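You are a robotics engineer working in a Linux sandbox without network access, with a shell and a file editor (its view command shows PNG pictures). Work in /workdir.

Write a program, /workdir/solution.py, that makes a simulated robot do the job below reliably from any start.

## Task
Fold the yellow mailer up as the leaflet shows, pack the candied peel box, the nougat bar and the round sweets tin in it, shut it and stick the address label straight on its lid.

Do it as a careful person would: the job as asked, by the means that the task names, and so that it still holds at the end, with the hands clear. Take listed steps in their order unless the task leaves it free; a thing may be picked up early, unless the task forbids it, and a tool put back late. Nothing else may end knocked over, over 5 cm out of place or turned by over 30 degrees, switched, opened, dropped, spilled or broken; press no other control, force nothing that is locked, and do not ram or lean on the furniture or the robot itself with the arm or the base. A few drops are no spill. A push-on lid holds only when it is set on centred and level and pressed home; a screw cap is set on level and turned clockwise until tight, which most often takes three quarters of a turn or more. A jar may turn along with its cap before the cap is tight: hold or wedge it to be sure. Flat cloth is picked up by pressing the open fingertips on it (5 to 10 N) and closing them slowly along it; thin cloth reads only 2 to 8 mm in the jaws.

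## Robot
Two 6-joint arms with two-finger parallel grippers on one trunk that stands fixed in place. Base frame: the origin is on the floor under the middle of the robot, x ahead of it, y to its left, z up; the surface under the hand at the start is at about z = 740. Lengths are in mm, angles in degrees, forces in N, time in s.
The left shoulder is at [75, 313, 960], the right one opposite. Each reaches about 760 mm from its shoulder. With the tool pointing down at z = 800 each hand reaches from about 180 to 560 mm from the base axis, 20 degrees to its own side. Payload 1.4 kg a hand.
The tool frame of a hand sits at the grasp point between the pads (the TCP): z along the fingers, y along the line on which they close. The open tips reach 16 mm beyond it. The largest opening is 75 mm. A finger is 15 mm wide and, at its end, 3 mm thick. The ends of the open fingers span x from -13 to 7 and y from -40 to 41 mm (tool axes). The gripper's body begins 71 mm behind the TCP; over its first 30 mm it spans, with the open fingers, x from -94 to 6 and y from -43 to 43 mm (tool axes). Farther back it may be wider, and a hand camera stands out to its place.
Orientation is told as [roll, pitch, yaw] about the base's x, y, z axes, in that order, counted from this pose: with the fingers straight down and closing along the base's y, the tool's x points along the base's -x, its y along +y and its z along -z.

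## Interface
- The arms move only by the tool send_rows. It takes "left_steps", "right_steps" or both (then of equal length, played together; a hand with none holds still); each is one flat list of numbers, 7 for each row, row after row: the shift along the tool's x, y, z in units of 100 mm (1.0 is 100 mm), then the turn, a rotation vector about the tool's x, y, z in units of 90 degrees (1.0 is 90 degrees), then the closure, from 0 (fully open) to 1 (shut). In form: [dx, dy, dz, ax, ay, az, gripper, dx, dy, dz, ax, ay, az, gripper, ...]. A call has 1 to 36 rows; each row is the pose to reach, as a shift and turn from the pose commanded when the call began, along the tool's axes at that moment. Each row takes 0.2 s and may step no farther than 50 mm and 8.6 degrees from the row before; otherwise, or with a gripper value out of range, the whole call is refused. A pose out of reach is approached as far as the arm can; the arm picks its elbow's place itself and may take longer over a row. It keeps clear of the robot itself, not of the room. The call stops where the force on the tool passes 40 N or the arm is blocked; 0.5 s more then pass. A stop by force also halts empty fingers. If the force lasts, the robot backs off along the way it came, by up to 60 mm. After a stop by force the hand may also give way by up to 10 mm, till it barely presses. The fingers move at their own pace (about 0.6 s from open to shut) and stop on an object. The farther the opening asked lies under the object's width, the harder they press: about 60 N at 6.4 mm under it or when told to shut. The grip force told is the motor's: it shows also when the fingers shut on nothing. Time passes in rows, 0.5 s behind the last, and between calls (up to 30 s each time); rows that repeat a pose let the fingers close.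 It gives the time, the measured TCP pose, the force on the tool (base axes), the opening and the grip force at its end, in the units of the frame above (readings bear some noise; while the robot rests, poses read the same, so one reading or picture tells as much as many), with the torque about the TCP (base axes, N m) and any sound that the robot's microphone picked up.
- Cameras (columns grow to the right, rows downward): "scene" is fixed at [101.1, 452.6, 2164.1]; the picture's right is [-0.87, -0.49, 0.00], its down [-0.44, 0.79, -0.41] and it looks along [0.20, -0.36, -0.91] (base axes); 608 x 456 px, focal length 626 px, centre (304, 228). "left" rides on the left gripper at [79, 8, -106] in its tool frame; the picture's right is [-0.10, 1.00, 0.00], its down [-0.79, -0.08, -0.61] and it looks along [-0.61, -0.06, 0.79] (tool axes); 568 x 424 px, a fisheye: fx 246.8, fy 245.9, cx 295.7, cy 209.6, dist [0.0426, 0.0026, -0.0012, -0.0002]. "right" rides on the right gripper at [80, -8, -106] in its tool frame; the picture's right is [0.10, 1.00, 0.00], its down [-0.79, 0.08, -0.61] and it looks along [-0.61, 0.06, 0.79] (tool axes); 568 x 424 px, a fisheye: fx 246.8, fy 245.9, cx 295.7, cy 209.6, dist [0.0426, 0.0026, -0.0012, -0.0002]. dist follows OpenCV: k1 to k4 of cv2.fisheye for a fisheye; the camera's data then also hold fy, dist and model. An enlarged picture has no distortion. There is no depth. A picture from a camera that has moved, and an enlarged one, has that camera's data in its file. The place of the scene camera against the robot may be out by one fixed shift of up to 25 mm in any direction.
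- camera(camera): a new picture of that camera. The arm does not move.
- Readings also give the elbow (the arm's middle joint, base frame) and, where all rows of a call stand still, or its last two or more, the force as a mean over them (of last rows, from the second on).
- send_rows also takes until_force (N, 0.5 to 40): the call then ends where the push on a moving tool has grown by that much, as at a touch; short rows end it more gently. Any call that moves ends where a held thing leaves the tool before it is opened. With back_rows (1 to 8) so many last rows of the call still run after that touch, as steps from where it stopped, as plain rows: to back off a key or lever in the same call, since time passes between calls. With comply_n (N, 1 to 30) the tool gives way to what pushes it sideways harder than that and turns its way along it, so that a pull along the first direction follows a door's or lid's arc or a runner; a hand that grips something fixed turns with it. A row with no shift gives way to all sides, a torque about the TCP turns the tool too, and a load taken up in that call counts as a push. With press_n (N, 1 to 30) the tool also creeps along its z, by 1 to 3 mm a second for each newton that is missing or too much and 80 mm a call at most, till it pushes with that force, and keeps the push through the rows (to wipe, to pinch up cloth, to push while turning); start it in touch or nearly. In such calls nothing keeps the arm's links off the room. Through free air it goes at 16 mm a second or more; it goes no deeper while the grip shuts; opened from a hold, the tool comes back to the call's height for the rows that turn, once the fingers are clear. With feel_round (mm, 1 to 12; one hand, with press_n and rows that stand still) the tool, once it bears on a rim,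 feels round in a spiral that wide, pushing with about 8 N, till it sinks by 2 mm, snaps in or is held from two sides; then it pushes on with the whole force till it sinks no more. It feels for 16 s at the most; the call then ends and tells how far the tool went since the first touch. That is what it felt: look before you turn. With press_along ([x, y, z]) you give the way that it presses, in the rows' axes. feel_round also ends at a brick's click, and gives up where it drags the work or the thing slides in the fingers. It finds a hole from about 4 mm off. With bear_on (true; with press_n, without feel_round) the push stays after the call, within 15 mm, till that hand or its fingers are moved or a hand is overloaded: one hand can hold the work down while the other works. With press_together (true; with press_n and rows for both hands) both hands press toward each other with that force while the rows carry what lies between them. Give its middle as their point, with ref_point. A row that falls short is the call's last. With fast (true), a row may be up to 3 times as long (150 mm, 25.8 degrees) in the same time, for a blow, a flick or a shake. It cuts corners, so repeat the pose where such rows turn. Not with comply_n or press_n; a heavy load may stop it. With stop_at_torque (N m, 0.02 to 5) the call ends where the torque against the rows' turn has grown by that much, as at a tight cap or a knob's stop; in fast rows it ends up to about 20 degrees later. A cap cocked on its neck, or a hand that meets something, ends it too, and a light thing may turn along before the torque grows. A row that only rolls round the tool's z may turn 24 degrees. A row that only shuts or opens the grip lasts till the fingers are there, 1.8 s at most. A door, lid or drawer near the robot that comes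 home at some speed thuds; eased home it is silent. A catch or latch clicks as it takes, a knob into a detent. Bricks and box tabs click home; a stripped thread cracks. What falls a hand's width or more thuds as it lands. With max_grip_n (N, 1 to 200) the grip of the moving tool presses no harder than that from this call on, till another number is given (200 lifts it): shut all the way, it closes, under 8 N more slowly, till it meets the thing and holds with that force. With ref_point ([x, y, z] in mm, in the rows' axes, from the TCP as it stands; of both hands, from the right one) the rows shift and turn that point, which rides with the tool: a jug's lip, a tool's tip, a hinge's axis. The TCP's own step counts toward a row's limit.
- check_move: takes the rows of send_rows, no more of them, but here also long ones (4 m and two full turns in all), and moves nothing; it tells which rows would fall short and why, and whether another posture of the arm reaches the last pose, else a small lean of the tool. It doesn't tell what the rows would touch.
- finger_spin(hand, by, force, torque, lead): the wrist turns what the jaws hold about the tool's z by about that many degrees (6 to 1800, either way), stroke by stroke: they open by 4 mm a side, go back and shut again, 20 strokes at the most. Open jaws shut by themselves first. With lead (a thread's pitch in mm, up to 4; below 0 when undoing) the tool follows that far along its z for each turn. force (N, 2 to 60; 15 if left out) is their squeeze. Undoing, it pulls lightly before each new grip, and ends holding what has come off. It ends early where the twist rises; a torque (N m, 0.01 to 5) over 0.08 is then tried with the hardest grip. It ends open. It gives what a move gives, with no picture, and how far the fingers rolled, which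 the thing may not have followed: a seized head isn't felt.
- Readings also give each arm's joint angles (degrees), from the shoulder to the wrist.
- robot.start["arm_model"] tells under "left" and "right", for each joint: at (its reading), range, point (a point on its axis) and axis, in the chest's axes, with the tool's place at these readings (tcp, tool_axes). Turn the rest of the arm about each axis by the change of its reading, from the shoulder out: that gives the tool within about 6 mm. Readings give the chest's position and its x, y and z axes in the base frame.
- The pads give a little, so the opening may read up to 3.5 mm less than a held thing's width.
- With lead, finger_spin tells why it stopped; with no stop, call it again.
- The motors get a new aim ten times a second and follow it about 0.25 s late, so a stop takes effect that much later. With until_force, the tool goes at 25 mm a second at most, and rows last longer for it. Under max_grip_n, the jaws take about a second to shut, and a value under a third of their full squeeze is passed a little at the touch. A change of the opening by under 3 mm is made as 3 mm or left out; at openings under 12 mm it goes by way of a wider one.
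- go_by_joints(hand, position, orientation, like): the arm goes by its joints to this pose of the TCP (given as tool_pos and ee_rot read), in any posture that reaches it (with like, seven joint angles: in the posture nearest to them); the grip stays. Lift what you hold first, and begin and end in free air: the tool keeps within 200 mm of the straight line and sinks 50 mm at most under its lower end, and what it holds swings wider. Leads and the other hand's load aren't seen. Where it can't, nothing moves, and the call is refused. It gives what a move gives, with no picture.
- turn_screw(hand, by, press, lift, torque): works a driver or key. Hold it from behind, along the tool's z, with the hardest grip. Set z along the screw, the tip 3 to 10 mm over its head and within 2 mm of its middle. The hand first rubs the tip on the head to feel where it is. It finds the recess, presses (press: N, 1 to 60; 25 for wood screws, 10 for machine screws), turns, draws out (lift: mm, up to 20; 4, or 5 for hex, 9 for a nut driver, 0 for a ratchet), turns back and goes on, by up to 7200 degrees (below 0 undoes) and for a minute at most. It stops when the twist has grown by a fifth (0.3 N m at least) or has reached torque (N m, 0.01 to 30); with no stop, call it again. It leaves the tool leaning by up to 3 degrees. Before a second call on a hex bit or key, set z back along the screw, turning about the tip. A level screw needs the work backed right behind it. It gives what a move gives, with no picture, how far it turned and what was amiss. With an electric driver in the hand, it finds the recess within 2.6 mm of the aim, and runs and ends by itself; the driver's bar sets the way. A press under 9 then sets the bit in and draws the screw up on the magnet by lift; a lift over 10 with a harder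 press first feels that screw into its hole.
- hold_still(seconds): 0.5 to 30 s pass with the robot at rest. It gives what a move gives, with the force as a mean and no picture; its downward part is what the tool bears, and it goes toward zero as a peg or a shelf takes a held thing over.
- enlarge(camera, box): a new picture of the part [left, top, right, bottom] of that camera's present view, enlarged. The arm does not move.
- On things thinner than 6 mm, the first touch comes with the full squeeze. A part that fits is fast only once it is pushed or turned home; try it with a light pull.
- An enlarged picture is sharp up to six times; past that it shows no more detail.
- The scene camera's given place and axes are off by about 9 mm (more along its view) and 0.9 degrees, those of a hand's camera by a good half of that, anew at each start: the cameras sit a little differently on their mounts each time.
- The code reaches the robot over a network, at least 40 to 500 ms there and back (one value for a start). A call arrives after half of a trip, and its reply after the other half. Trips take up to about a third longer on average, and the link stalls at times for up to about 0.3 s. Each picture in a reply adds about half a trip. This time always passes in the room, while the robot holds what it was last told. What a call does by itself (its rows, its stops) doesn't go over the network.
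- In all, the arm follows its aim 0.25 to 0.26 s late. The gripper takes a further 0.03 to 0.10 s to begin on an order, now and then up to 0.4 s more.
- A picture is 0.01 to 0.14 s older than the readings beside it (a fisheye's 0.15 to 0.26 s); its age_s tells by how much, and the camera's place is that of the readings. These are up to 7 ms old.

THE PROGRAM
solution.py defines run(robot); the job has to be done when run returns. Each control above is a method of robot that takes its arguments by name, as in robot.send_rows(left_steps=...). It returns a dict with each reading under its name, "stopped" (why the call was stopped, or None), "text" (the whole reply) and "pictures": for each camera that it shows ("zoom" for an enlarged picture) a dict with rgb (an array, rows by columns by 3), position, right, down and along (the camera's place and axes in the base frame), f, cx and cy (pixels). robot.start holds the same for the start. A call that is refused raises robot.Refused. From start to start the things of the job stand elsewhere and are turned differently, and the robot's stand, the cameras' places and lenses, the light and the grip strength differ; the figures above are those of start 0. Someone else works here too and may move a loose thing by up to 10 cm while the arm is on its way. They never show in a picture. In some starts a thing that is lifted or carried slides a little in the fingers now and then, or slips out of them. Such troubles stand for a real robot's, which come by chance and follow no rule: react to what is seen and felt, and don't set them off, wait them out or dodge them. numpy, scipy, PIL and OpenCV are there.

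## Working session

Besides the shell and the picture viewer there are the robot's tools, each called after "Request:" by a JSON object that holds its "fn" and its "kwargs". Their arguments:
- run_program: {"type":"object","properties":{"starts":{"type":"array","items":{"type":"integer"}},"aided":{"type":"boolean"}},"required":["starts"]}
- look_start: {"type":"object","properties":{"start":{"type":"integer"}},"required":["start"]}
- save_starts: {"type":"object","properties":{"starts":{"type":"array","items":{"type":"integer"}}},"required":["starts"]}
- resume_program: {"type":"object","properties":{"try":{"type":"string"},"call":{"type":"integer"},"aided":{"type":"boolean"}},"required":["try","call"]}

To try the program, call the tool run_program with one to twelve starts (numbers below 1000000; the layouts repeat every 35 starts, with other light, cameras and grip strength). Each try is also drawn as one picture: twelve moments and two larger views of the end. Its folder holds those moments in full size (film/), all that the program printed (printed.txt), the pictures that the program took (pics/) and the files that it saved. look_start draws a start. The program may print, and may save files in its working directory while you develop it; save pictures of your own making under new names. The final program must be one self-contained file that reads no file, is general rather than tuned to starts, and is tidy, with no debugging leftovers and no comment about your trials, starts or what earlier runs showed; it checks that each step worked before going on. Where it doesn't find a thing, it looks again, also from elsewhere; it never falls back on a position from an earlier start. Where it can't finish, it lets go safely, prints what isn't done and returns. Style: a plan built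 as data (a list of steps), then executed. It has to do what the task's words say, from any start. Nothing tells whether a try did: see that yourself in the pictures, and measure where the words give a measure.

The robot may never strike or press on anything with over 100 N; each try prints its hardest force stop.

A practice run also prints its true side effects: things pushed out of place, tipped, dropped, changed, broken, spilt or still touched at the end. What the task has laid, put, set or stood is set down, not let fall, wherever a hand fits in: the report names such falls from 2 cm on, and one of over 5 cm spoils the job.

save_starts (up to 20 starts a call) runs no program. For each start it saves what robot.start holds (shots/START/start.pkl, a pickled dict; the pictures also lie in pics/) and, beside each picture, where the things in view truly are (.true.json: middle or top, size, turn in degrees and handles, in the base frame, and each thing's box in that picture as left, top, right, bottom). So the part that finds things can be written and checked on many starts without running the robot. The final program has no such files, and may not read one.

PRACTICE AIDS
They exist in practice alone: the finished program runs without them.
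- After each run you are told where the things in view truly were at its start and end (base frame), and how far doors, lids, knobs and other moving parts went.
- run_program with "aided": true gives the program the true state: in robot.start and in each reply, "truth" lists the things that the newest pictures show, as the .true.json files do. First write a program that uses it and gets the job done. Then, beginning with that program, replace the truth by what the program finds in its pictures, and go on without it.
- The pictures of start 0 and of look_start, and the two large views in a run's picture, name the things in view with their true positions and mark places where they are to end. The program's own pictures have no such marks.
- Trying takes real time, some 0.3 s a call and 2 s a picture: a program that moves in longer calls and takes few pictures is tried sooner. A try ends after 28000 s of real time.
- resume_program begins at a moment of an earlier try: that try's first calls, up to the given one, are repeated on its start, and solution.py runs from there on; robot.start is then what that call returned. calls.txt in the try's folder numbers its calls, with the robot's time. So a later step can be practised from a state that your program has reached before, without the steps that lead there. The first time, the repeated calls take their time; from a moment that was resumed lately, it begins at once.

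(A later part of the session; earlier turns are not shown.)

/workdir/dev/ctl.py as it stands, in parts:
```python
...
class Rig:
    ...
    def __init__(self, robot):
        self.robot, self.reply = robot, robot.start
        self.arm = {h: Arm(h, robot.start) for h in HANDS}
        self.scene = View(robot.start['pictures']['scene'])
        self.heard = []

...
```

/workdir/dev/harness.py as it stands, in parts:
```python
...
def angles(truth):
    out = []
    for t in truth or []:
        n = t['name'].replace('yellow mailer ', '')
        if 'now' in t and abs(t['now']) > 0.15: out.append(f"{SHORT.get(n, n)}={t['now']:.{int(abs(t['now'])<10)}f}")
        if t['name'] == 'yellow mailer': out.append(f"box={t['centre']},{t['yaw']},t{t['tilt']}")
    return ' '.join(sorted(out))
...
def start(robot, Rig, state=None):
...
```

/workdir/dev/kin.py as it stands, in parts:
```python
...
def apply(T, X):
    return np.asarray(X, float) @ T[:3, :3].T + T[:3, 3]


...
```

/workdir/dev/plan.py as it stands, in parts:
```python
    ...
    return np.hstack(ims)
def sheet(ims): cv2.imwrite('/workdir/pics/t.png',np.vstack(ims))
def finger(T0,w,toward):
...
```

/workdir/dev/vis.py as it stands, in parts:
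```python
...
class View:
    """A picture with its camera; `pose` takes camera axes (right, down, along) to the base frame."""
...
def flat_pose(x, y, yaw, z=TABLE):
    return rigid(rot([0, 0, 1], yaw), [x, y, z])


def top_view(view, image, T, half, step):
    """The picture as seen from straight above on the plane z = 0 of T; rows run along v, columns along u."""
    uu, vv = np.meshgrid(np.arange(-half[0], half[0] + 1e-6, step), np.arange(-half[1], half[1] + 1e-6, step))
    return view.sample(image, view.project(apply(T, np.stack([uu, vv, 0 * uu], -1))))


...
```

```bash
cd /workdir; cat > dev/stats.py <<'E'
import sys,json,glob,pickle; sys.path.insert(0,'/workdir/dev')
from mailer import *
np.set_printoptions(suppress=True,precision=0,linewidth=200)
def truth(s):
    T={}
    for f in sorted(glob.glob(f'/workdir/shots/{s}/pics/*.true.json')):
        d=json.load(open(f)); d=d if isinstance(d,list) else d.get('things',d)
        for t in d: T.setdefault(t['name'],t)
    return T
E
python3 - <<'E'
import sys; sys.path.insert(0,'dev')
from stats import *
ims=[]
for s in range(20):
    st=pickle.load(open(f'shots/{s}/start.pkl','rb')); v=View(st['pictures']['scene']); T=truth(s)
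    m=T['yellow mailer']; x,y=m['centre'][:2]
    im=top_view(v,v.rgb,flat_pose(430,0,-90,742),(640,330),3.3)[::-1].copy()
    px=lambda P:np.round(np.c_[(-P[:,1]+640)/3.3,(430+330-P[:,0])/3.3]).astype(np.int32)
    for xx,col,pts in ((x,(0,0,255),OUTLINE),(max(x,395),(255,0,0),np.array([(-240,-52),(240,-52),(240,52),(-240,52)]))):
        cv2.polylines(im,[px(apply(flat_pose(xx,y,-90),np.c_[pts,0*pts[:,0]]))],True,col,1)
    cv2.putText(im,f'{s} {x:.0f},{y:.0f},{m["yaw"]:.0f}',(3,195),0,.45,(255,255,255),1)
    ims.append(im[:,:,::-1])
cv2.imwrite('pics/t.png',np.vstack([np.hstack(ims[i:i+4]) for i in range(0,20,4)]))
E
```

```text
(no output)
```

View /workdir/pics/t.png

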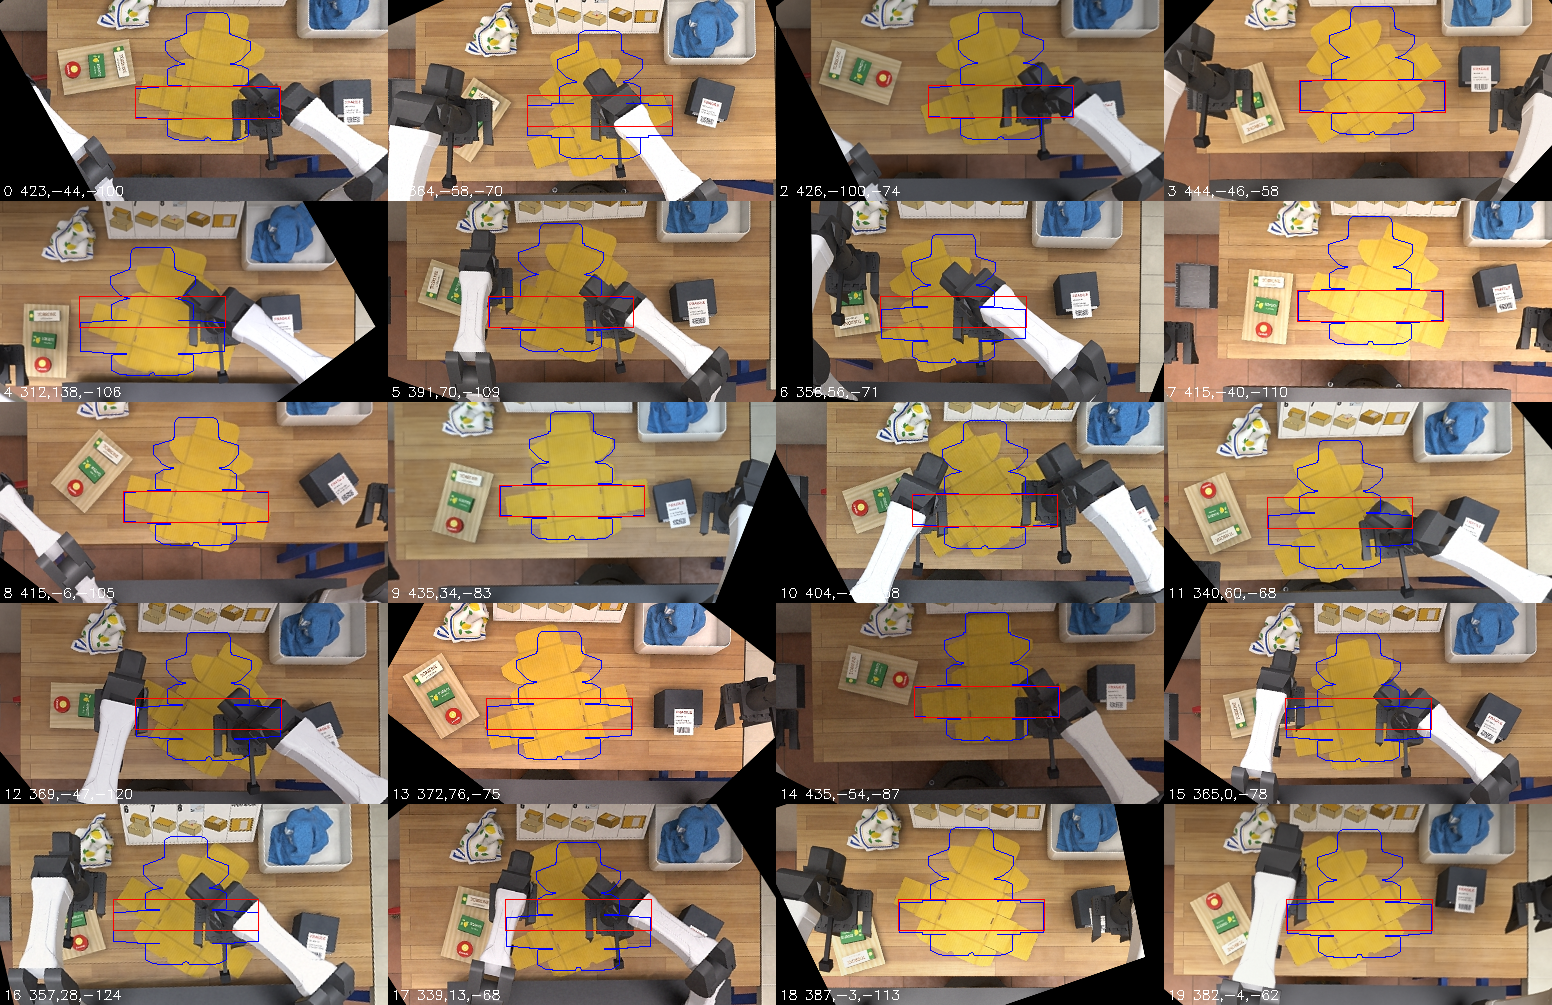

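```bash
cd /workdir; ls; ls dev runs | head -80
```

```text
dev
pics
runs
shots
solution.py
start0
dev:
__pycache__
base.py
ctl.py
fold.py
geo.py
harness.py
kin.py
mailer.py
plan.py
show.py
stats.py
vis.py

runs:
002_start0
003_start0
004_start7
005_start7
006_start7
007_start14
008_start14
009_start14
010_start14
010_start3
011_start14
012_start14
013_start14
014_start14
015_start14
016_start14
017_start14
018_start14
019_start14
020_start14
021_start14
022_start14
023_start14
024_start14
025_start14
026_start14
027_start14
```

```bash
cd /workdir; cat dev/ctl.py; cat dev/fold.py
```

```text
from vis import *
from collections import namedtuple

HANDS = ('left', 'right')
STIFFNESS = np.radians([80, 80, 80, 10, 10, 10.])      # N m a degree
FRICTION = np.array([0.3, 1.0, 0.65, 0.75, 0.6, 0.55])    # degrees by which each joint trails its order


OPEN = 75.
Way = namedtuple('Way', 'pose force gap', defaults=((0, 0, 0), None))     # where to be, how to push there, the jaws' opening


class Trouble(Exception):
    """A step that can't be carried on."""


def gravity(hand, q):
    """Torque (N m) that the arm's own weight puts on each joint."""
    P, A, T = arm_frames(hand, q)
    masses = [(1.4, (P[1] + P[2]) / 2, 1), (1.0, (P[2] + P[3]) / 2, 2), (0.4, (P[3] + P[4]) / 2, 3), (0.35, P[4], 4),
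              (0.65, apply(T, [-35, 0, -95]), 5)]
    return np.array([sum(9.81e-3 * m * ((c - P[j])[0] * A[j, 1] - (c - P[j])[1] * A[j, 0]) for m, c, k in masses if k >= j)
                     for j in range(6)])


def between(A, B, t):
    d = untwist(inv(A) @ B)
    return A @ twist(d * t)


def distance(A, B):
    d = untwist(inv(A) @ B)
    return np.linalg.norm(d[:3]), np.linalg.norm(d[3:])


TIP = np.array([0, 0, 16.])


class Arm:
    """One arm: what it reads, where its tool truly is, and what it was last told."""

    def __init__(self, hand, reply):
        self.hand = hand
        self.offset, self.flex, self.play = np.zeros(6), np.array([0, .1, .1, .8, .8, 0]), 0.25
        self.mount = np.eye(4)
        self.heading = np.zeros(6)
        self.slack, self.q = 0., None
        self.read(reply)
        self.told = self.reading.copy()
        self.goal, self.force, self.gap, self.point = self.pose, np.zeros(3), OPEN, TIP

    def read(self, reply):
        self.reading = rigid(rpy2R(reply[self.hand + '_ee_rot']), reply[self.hand + '_tool_pos'])
        self.width = reply[self.hand + '_grip_width']
        q = np.delete(reply[self.hand + '_joint angles'], 2)
        fine = arm_joints(self.hand, self.reading)
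        q = fine if fine is not None and np.abs(fine - q).max() < 0.3 else q
        if self.q is not None:
            self.slack = float(np.clip(self.slack + (q[0] - self.q[0]) / 0.25, -1, 1))
        self.q = q

    def error(self, q, slack):
        """True joint angles less the read ones."""
        return self.offset + self.flex * gravity(self.hand, q) - np.eye(6)[0] * self.play * slack

    @property
    def pose(self):
        return arm_frames(self.hand, self.q + self.error(self.q, self.slack))[2]

    @property
    def tip(self):
        return apply(self.pose, TIP)

    def margin(self, T):
        """Degrees left to the nearest joint limit at a true pose."""
        q = arm_joints(self.hand, T)
        if q is None:
            return -99.
        q = q - self.offset
        return float(np.min(np.minimum(q - LIMITS[:, 0], LIMITS[:, 1] - q) - [0, 0, 20, 0, 0, 0]))

    def orders(self, ways):
        """Poses to tell the motors, so that the tool passes these true poses and pushes with these forces."""
        out, at, heading, slack = [], self.q.copy(), self.heading.copy(), self.slack
        for T, force, _ in ways:
            true = arm_joints(self.hand, T)
            if true is None:
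                raise Trouble(f'the {self.hand} arm is too short for its path')
            q = true - self.error(true, slack)
            if abs(q[0] - at[0]) > 0.3:
                slack = np.sign(q[0] - at[0])
                q = true - self.error(true, slack)
            moved = np.abs(q - at) > 0.12
            heading = np.where(moved, np.sign(q - at), heading)
            at = np.where(moved, q, at)
            P, A, _ = arm_frames(self.hand, true)
            torque = np.sum(np.cross(apply(T, self.point) - P, force) * A, 1) * 1e-3
            order = np.clip(q + heading * FRICTION + torque / STIFFNESS, LIMITS[:, 0] + 4, LIMITS[:, 1] - 4)
            out.append(arm_frames(self.hand, order)[2])
        self.heading, self.aimed, self.ordered = heading, q, order
        return out


class Rig:
    """Both arms and the cameras."""

    def __init__(self, robot):
        self.robot, self.reply = robot, robot.start
        self.arm = {h: Arm(h, robot.start) for h in HANDS}
        self.scene = View(robot.start['pictures']['scene'])
        self.heard = []

    def take(self, reply):
        self.reply = reply
        for arm in self.arm.values():
            arm.read(reply)

    def wait(self, seconds):
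        self.take(self.robot.hold_still(seconds=seconds))

    def move(self, speed=150., settle=0, options=None, **paths):
        """Take the tools through waypoints (one, or a list): each a true pose, or a Way."""
        dense = {}
        for h, path in paths.items():
            arm = self.arm[h]
            ways = [Way(arm.goal, arm.force, arm.gap)]
            for way in path if isinstance(path, list) else [path]:
                way = way if isinstance(way, Way) else Way(way)
                ways.append(way._replace(force=np.array(way.force, float), gap=ways[-1].gap if way.gap is None else way.gap))
            costs = [max(d / speed, a / min(speed / 3, 32), np.linalg.norm(p.force - q.force) / 20, abs(p.gap - q.gap) / 100) / 0.2
                     for p, q in zip(ways, ways[1:]) for d, a in [distance(p.pose, q.pose)]]
            dense[h] = (ways, np.r_[0, np.cumsum(np.maximum(costs, 1e-6))])
        count = max(int(np.ceil(marks[-1] - 1e-3)) for _, marks in dense.values()) or 1
        rows = {}
        for h, (ways, marks) in dense.items():
            rows[h] = []
            for t in np.interp(np.linspace(0, marks[-1], count + 1)[1:], marks, np.arange(len(ways))):
                k = min(int(t), len(ways) - 2)
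                p, q, t = ways[k], ways[k + 1], t - k
                gap = p.gap + t * (q.gap - p.gap)
                rows[h].append(Way(between(p.pose, q.pose, t), p.force + t * (q.force - p.force), q.gap if gap < 12 else gap))
        self.play(rows, settle, options or {})

    def play(self, rows, settle, options):
        told = {h: self.arm[h].orders(ways) for h, ways in rows.items()}
        last, steps = {h: self.arm[h].told for h in rows}, []
        for k in range(len(next(iter(rows.values())))):
            n = max(int(max(d / 48, a / 8.3)) + 1 for d, a in (distance(last[h], told[h][k]) for h in rows))
            steps += [{h: (between(last[h], told[h][k], (i + 1) / n), rows[h][k].gap) for h in rows} for i in range(n)]
            last = {h: told[h][k] for h in rows}
        steps += [steps[-1]] * settle
        for h, ways in rows.items():
            self.arm[h].goal, self.arm[h].force, self.arm[h].gap = ways[-1]
        for first in range(0, len(steps), 36):
            part = steps[first:first + 36]
            self.take(self.robot.send_rows(**options, **{
                h + '_steps': [float(x) for step in part for x in (*untwist(inv(self.arm[h].told) @ step[h][0]) / [100, 100, 100, 90, 90, 90],
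                                                                   np.clip(1 - step[h][1] / OPEN, 0, 1))] for h in rows}))
            for h in rows:
                self.arm[h].told = part[-1][h][0]
            short = [h for h in rows if self.reply['stopped'] or f'{h} hand out of reach' in self.reply['text']]
            for h in short:
                arm = self.arm[h]
                arm.told, arm.goal, arm.force, arm.heading = arm.reading.copy(), arm.pose, np.zeros(3), np.zeros(6)
                arm.ordered = arm.aimed = arm.q.copy()
            if short:
                return

    def trim(self, hand, gain=1.):
        """In free air and at rest: learn what the motors were truly told from where the arm has got to."""
        arm = self.arm[hand]
        arm.told = arm_frames(hand, arm.ordered + gain * (arm.q - arm.aimed))[2]

    def reach(self, speed=150., within=1.5, **paths):
        """Move through free air, and correct till the fingertips are there."""
        self.move(speed, 2, **paths)
        for _ in range(3):
            off = {}
            for h in paths:
                arm = self.arm[h]
                self.trim(h)
                T = paths[h][-1] if isinstance(paths[h], list) else paths[h]
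                T = T.pose if isinstance(T, Way) else T
                if np.linalg.norm(arm.tip - apply(T, TIP)) > within or distance(arm.pose, T)[1] > max(within, 1.5):
                    off[h] = T
            if not off:
                return
            paths = off
            self.move(speed, 1, **paths)

    def route(self, hand, *poses):
        """Poses on the way through these ones, with the joints turning evenly between them."""
        joints = [arm_joints(hand, T) for T in (self.arm[hand].goal, *poses)]
        if any(q is None for q in joints):
            raise Trouble(f'the {hand} arm is too short for its path')
        return [arm_frames(hand, a + (b - a) * t)[2] for a, b in zip(joints, joints[1:]) for t in np.linspace(0, 1, 9)[1:]]

    def look(self, camera, box=None):
        """A new picture, with the camera where it truly is."""
        if box is None:
            view = View(self.robot.camera(camera=camera)['pictures'][camera])
        else:
            view = View(self.robot.enlarge(camera=camera, box=[int(x) for x in box])['pictures']['zoom'])
        if camera == 'scene':
            view.pose = self.scene.pose.copy()
        else:
            arm = self.arm[camera]
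            view.pose = arm.pose @ arm.told_mount @ arm.mount
        return view

    def zoom(self, points, margin=10):
        """The scene camera's picture of the part where these points lie."""
        px = self.scene.project(points)
        height, width = self.scene.rgb.shape[:2]
        low, high = np.clip(px.min(0) - margin, 0, [width - 40, height - 40]), np.clip(px.max(0) + margin, 40, [width, height])
        return self.look('scene', [*low, *high])


def tool_pose(tip, along, straight):
    """Tool pose with the fingertips' middle at `tip`, the fingers `along`, and their straight edge (the camera's side) toward `straight`."""
    z = np.asarray(along, float) / np.linalg.norm(along)
    x = np.asarray(straight, float) - z * (np.asarray(straight, float) @ z)
    x /= np.linalg.norm(x)
    return rigid(np.array([x, np.cross(z, x), z]).T, np.asarray(tip, float) - 16 * z)


def park_pose(hand):
    return tool_pose([230, -470 * SIDE[hand], 960], [0, 0, -1], [-1, 0, 0])


def survey_poses(arm, blank):
    """Poses from which a hand's camera sees the flat blank, with the joints well spread."""
    s, poses = SIDE[arm.hand], []
    out = blank[:3, 3] - [60, -300 * s, TABLE]
    out /= np.linalg.norm(out)
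    across = np.cross([0, 0, s], out)
    for ahead, aside, height, lean, tilt, spin in [(-70, -60, 150, 0, 0, -40), (-110, 10, 90, 35, -20, -10), (-20, -70, 80, 25, 30, 50),
                                                   (20, 0, 110, 10, 0, 0), (40, 60, 90, 40, 15, 30), (-40, 80, 100, 15, -25, -45),
                                                   (-60, 20, 70, 50, 20, -20), (-30, -30, 130, 0, -10, 80)]:
        R = rot(out, -s * tilt) @ rot(np.cross(out, [0, 0, 1]), lean) @ rot([0, 0, s], spin)
        T = tool_pose(blank[:3, 3] + ahead * out + aside * across + [0, 0, height], R @ [0, 0, -1], R @ -out)
        if arm.margin(T) > 8:
            poses.append(T)
    return poses


def calibrate(rig, blank, sights, tips):
    """Fit both arms' errors, the hand cameras' mounts and the blank's pose to what the cameras saw."""
    loads = [gravity(h, q) for h, q, _, _ in sights]
    usual = np.r_[np.zeros(6), [.1, .1, .8, .8], .25, np.zeros(6)]
    spread = np.r_[np.full(6, 2.), [.08, .15, .6, .6], .1, [4, 4, 10, .7, .7, .7]]

    def unpack(x):
        for h, part in zip(HANDS, x[3:].reshape(2, -1)):
            arm, p = rig.arm[h], usual + spread * part
            arm.offset, arm.flex, arm.play, arm.mount = p[:6], np.r_[0, p[6:10], 0], p[10], twist(p[11:])
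        return blank @ twist([x[0] * 20, x[1] * 20, 0, 0, 0, x[2] * 1.5])

    def misfits(x):
        T, out = unpack(x), []
        for (h, q, slack, camera), load in zip(sights, loads):
            arm = rig.arm[h]
            model = arm_frames(h, q + arm.offset + arm.flex * load - np.eye(6)[0] * arm.play * slack)[2]
            out.append(untwist(inv(model) @ T @ camera @ inv(arm.told_mount @ arm.mount)))
        return np.array(out)

    def errors(x):
        out = [np.ravel(misfits(x) / [1.2, 1.2, 1.2, .3, .3, .3]), x]
        for h, view, points, px in tips:
            arm = rig.arm[h]
            out.append(np.ravel(view.project(points, arm.told_mount @ arm.mount) - px) / 1.)
        return np.concatenate(out)

    x = least_squares(errors, np.zeros(3 + 2 * len(usual)), loss='soft_l1', f_scale=2., max_nfev=12).x
    return unpack(x), np.linalg.norm(misfits(x)[:, :3], axis=1)


def survey(rig):
    """Find the flat blank, and use it as a target to calibrate the arms and the cameras."""
    rig.reach(220, 30, **{h: park_pose(h) for h in HANDS})
    view = rig.look('scene')
    blank, score = find_blank(view)
    rig.scene.pose = fit_camera(view, blank, (8, 4, 2))[0]
    view = rig.zoom(apply(blank, np.c_[OUTLINE, 0 * OUTLINE[:, 0]]))
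    rig.scene.pose, misfit, seen = fit_camera(view, blank, (6, 3, 2))
    sights, tips = [], []
    for h in HANDS:
        arm, closeups = rig.arm[h], []
        for T in survey_poses(arm, blank):
            rig.move(220, 4, **{h: T})
            raw = View(rig.robot.camera(camera=h)['pictures'][h])
            arm.told_mount = inv(arm.reading) @ raw.told
            pose, misfit, seen = fit_camera(raw, blank, (40, 25, 12, 6, 3, 2))
            if seen.sum() > 70 and np.median(np.abs(misfit)) < 0.7:
                sights.append((h, arm.q.copy(), arm.slack, inv(blank) @ pose))
            if len(closeups) < 3:
                closeups.append(View(rig.robot.enlarge(camera=h, box=[206, 130, 386, 260])['pictures']['zoom']))
        close = closeups[0]
        close.pose, close.bright = arm.told_mount, np.max([c.bright for c in closeups], 0)
        found = fingertips(close, np.eye(4), arm.width)
        if found:
            tips.append((h, close, *found))
        rig.trim(h)
        rig.move(220, **{h: [between(arm.goal, park_pose(h), 0.4) + rigid(np.zeros((3, 3)), [0, 0, 40]) - np.diag([0, 0, 0, 1]), park_pose(h)]})
    placed, misfit = calibrate(rig, blank, sights, tips)
    rig.scene.pose = placed @ inv(blank) @ rig.scene.pose
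    for arm in rig.arm.values():
        arm.goal = arm.pose
    rig.box = placed
    rig.debug = dict(sights=sights, tips=[(h, a, b) for h, _, a, b in tips], misfit=misfit)


def hand_pose(tip, straight, u=0., v=0., point=TIP):
    """Tool pose with its `point` at `tip` and its body leaning by these angles toward +u and +v."""
    T = tool_pose(tip, [-np.tan(np.radians(u)), -np.tan(np.radians(v)), -1], straight)
    return T @ rigid(p=TIP - np.asarray(point))


def aim(tip, side, lean, azimuth=0., roll=0., point=TIP):
    """Tool pose with its `point` at `tip`, leaning toward that side (1: +u) and from there by `azimuth` toward +v; its camera is toward
    the robot, and `roll` turns the camera up."""
    R = rot([0, 0, side], azimuth) @ rot([0, side, 0], lean) @ rot([0, 0, -side], roll)
    return tool_pose(tip, R @ [0, 0, -1], R @ [0, -1, 0]) @ rigid(p=TIP - np.asarray(point))
from mailer import *
from harness import note, log, snap, seen, save

HAND = {1: 'right', -1: 'left'}
UP = np.array([0, 0, 1.])


def placed(rig, ways):
    """Waypoints given in the mailer's frame, in the base frame."""
    ways = [w if isinstance(w, Way) else Way(w) for w in ways]
    return [w._replace(pose=rig.box @ w.pose, force=rig.box[:3, :3] @ np.array(w.force, float)) for w in ways]


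def go(rig, side, ways, speed=70, settle=0, **options):
    rig.move(speed, settle, options, **{HAND[side]: placed(rig, ways)})


def raised(T, height):
    return rigid(p=[0, 0, height]) @ T


def fly(rig, side, pose, gap, height=60, within=1.5):
    """Go through free air to a pose in the mailer's frame, coming down from `height` above it."""
    hand = HAND[side]
    T = rig.box @ pose
    rig.move(220, **{hand: [Way(P, gap=gap) for P in rig.route(hand, raised(T, height))]})
    rig.reach(110, within, **{hand: T})


def leave(rig, side, height=70, out=30):
    arm = rig.arm[HAND[side]]
    rig.move(120, **{arm.hand: [arm.goal, rigid(p=rig.box[:3, 0] * side * out + UP * height) @ arm.goal]})


def park(rig, side):
    rig.move(250, **{HAND[side]: rig.route(HAND[side], park_pose(HAND[side]))})


def hold(rig, side, u, v, gap, force=22, lean=35, back=0):
    """Press the card on the table with both fingertips."""
    arm = rig.arm[HAND[side]]
    arm.point = np.array([6, 0, 16.])
    at = lambda z: hand_pose([u, v, z], [side, 0, 0], side * lean, back, arm.point)
    fly(rig, side, at(22), gap, within=2.5)
    go(rig, side, [at(1), Way(at(1), -force * UP)], 45)


def drag(rig, x, y, yaw, span=125):
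    """Slide the mailer to this pose under the fingertips of both hands, which press on its side walls."""
    target = flat_pose(x, y, yaw)
    at = lambda side, z: aim([side * span, 0, z], side, 10, -60)
    for side, hand in HAND.items():
        rig.arm[hand].point = TIP
    rig.move(220, **{hand: [Way(P, gap=0) for P in rig.route(hand, rig.box @ at(side, 90))] for side, hand in HAND.items()})
    rig.reach(110, 4, **{hand: rig.box @ at(side, 25) for side, hand in HAND.items()})
    rig.move(50, 1, **{hand: placed(rig, [at(side, 1), Way(at(side, 1), -5 * UP)]) for side, hand in HAND.items()})
    note(rig, 'pressed')
    paths = {}
    for hand in HANDS:
        start = rig.arm[hand].goal
        end = target @ inv(rig.box) @ start
        way = end[:3, 3] - start[:3, 3]
        push = 1.8 * way / max(np.linalg.norm(way), 5) - 5 * UP
        paths[hand] = [Way(between(start, end, 0.05), push), Way(end, push)]
    rig.move(70, 2, **paths)
    rig.mailer.state.update(x=x, y=y, yaw=yaw)
    rig.box = target
    note(rig, 'dragged')
    rig.move(120, **{hand: placed(rig, [at(side, 1), at(side, 40), aim([side * (span + 60), -20, 110], side, 10, -60)]) for side, hand in HAND.items()})


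def peel(rig, side, pivot, out, straight, squeeze, weight, top):
    """Raise a flat flap: one fingertip holds the card at the crease, the other finger's pad takes the flap's edge along."""
    arm, out = rig.arm[HAND[side]], np.array([*out, 0.])
    inner = np.array([0, -(OPEN / 2 + 1.2) * np.sign(np.cross(-UP, straight) @ out), 16])
    at = lambda lean, z=CARD: hand_pose([*pivot, z], straight, *(-lean * out[:2]), inner)
    push = -weight * UP - 2 * out
    arm.point = inner * [1, 0.4, 1]
    fly(rig, side, at(-2, 22), OPEN, within=1.)
    go(rig, side, [Way(at(-2), -2 * UP), Way(at(-2), -0.7 * weight * UP)], 30, 1)
    go(rig, side, [Way(at(-2), push, 0)], 30, 4, max_grip_n=squeeze)
    arm.point = inner
    note(rig, 'shut', [arm.hand])
    if arm.width > 62:
        go(rig, side, [Way(at(top), push)], 45, 2)
    held = arm.width > 62
    note(rig, 'top', [arm.hand])
    rig.move(40, 1, {'max_grip_n': 200}, **{arm.hand: Way(arm.goal, arm.force, OPEN)})
    leave(rig, side, 60, 0)
    return held


def push_back_wall(rig, side, top):
    """Swing the back wall up by the side edge of the tuck flap."""
    rig.arm[HAND[side]].point = TIP
    def at(angle, u=45):
        c, s = np.cos(np.radians(angle)), np.sin(np.radians(angle))
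        return aim([side * u, 54 + 200 * c, 200 * s + 4], side, 50, -18)
    fly(rig, side, at(2, 100), 0, within=3)
    go(rig, side, [at(0.5, 80), at(0.5, 62), at(4, 48)], 50); note(rig, 'under', [HAND[side]])
    go(rig, side, [at(a) for a in np.linspace(10, top, 12)], 110, 3); note(rig, 'top', [HAND[side]])
    go(rig, side, [at(a) for a in np.linspace(top, 25, 8)] + [at(25, 110)], 160); note(rig, 'off', [HAND[side]])


def push_ear(rig, side, end):
    """Fold an ear in with the shut fingers, from beside the mailer."""
    rig.arm[HAND[side]].point = TIP
    at = lambda u, v, z, turn: aim([side * u, end * v, z], side, 48, turn if end > 0 else 0)
    fly(rig, side, at(160, 84, 22, 0), 0, 50, 3)
    path = [(120, 84, 10, 0), (120, 70, 17, 0), (113, 52, 30, -10), (100, 44, 37, -22), (85, 43, 39, -30), (70, 48, 36, -38), (58, 60, 29, -40)]
    for p in path[:5]:
        go(rig, side, [at(*p)], 60, 1); note(rig, 'ear', [HAND[side]])
    go(rig, side, [at(*p) for p in path[5:]], 60, 5); note(rig, 'ear top', [HAND[side]])
    go(rig, side, [at(75, 40, 42, -30), at(110, 10, 50, -15), at(150, 10, 70, 0)], 90); note(rig, 'ear off', [HAND[side]])


def roll_side(rig, side):
    """Raise a side wall, roll its inner wall over the ears and pinch the tabs into their slots."""
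    arm = rig.arm[HAND[side]]
    arm.point = TIP
    def at(u, z, lean, gap):
        return Way(hand_pose([side * u, -8, z], [0, -1, 0], side * lean, 0, [0, side * gap / 2, 16]), gap=gap)
    def arc(angle, lean, gap):
        return at(88 + 126 * np.cos(np.radians(angle)), 3 + 126 * np.sin(np.radians(angle)), lean, gap)
    fly(rig, side, at(255, 14, 48, 0).pose, 0, 50, 2)
    go(rig, side, [at(245, 4, 48, 0), at(226, 4, 48, 0), arc(8, 48, 0), arc(20, 48, 0), arc(35, 48, 0), arc(50, 48, 14), arc(65, 45, 48), arc(80, 42, 48)], 70, 1)
    snap(rig, 'O', 220)
    for p in [(88, 121, 40, 48), (68, 116, 38, 48), (53, 104, 33, 48), (42, 77, 22, 48), (42, 52, 10, 48), (52, 39, 5, 37), (65, 31, 0, 24)]:
        go(rig, side, [at(*p)], 60, 1); note(rig, f'{p}', [arm.hand])
    snap(rig, 'nearly', 220, hands=[arm.hand])
    go(rig, side, [at(84.9, 27, 0, 0)], 40, 5, max_grip_n=40); snap(rig, 'shut', 220, hands=[arm.hand])
    go(rig, side, [at(70, 27, 0, 30), at(70, 100, 0, 30)], 80, 1, max_grip_n=200); snap(rig, 'off', 220, hands=[arm.hand])
```

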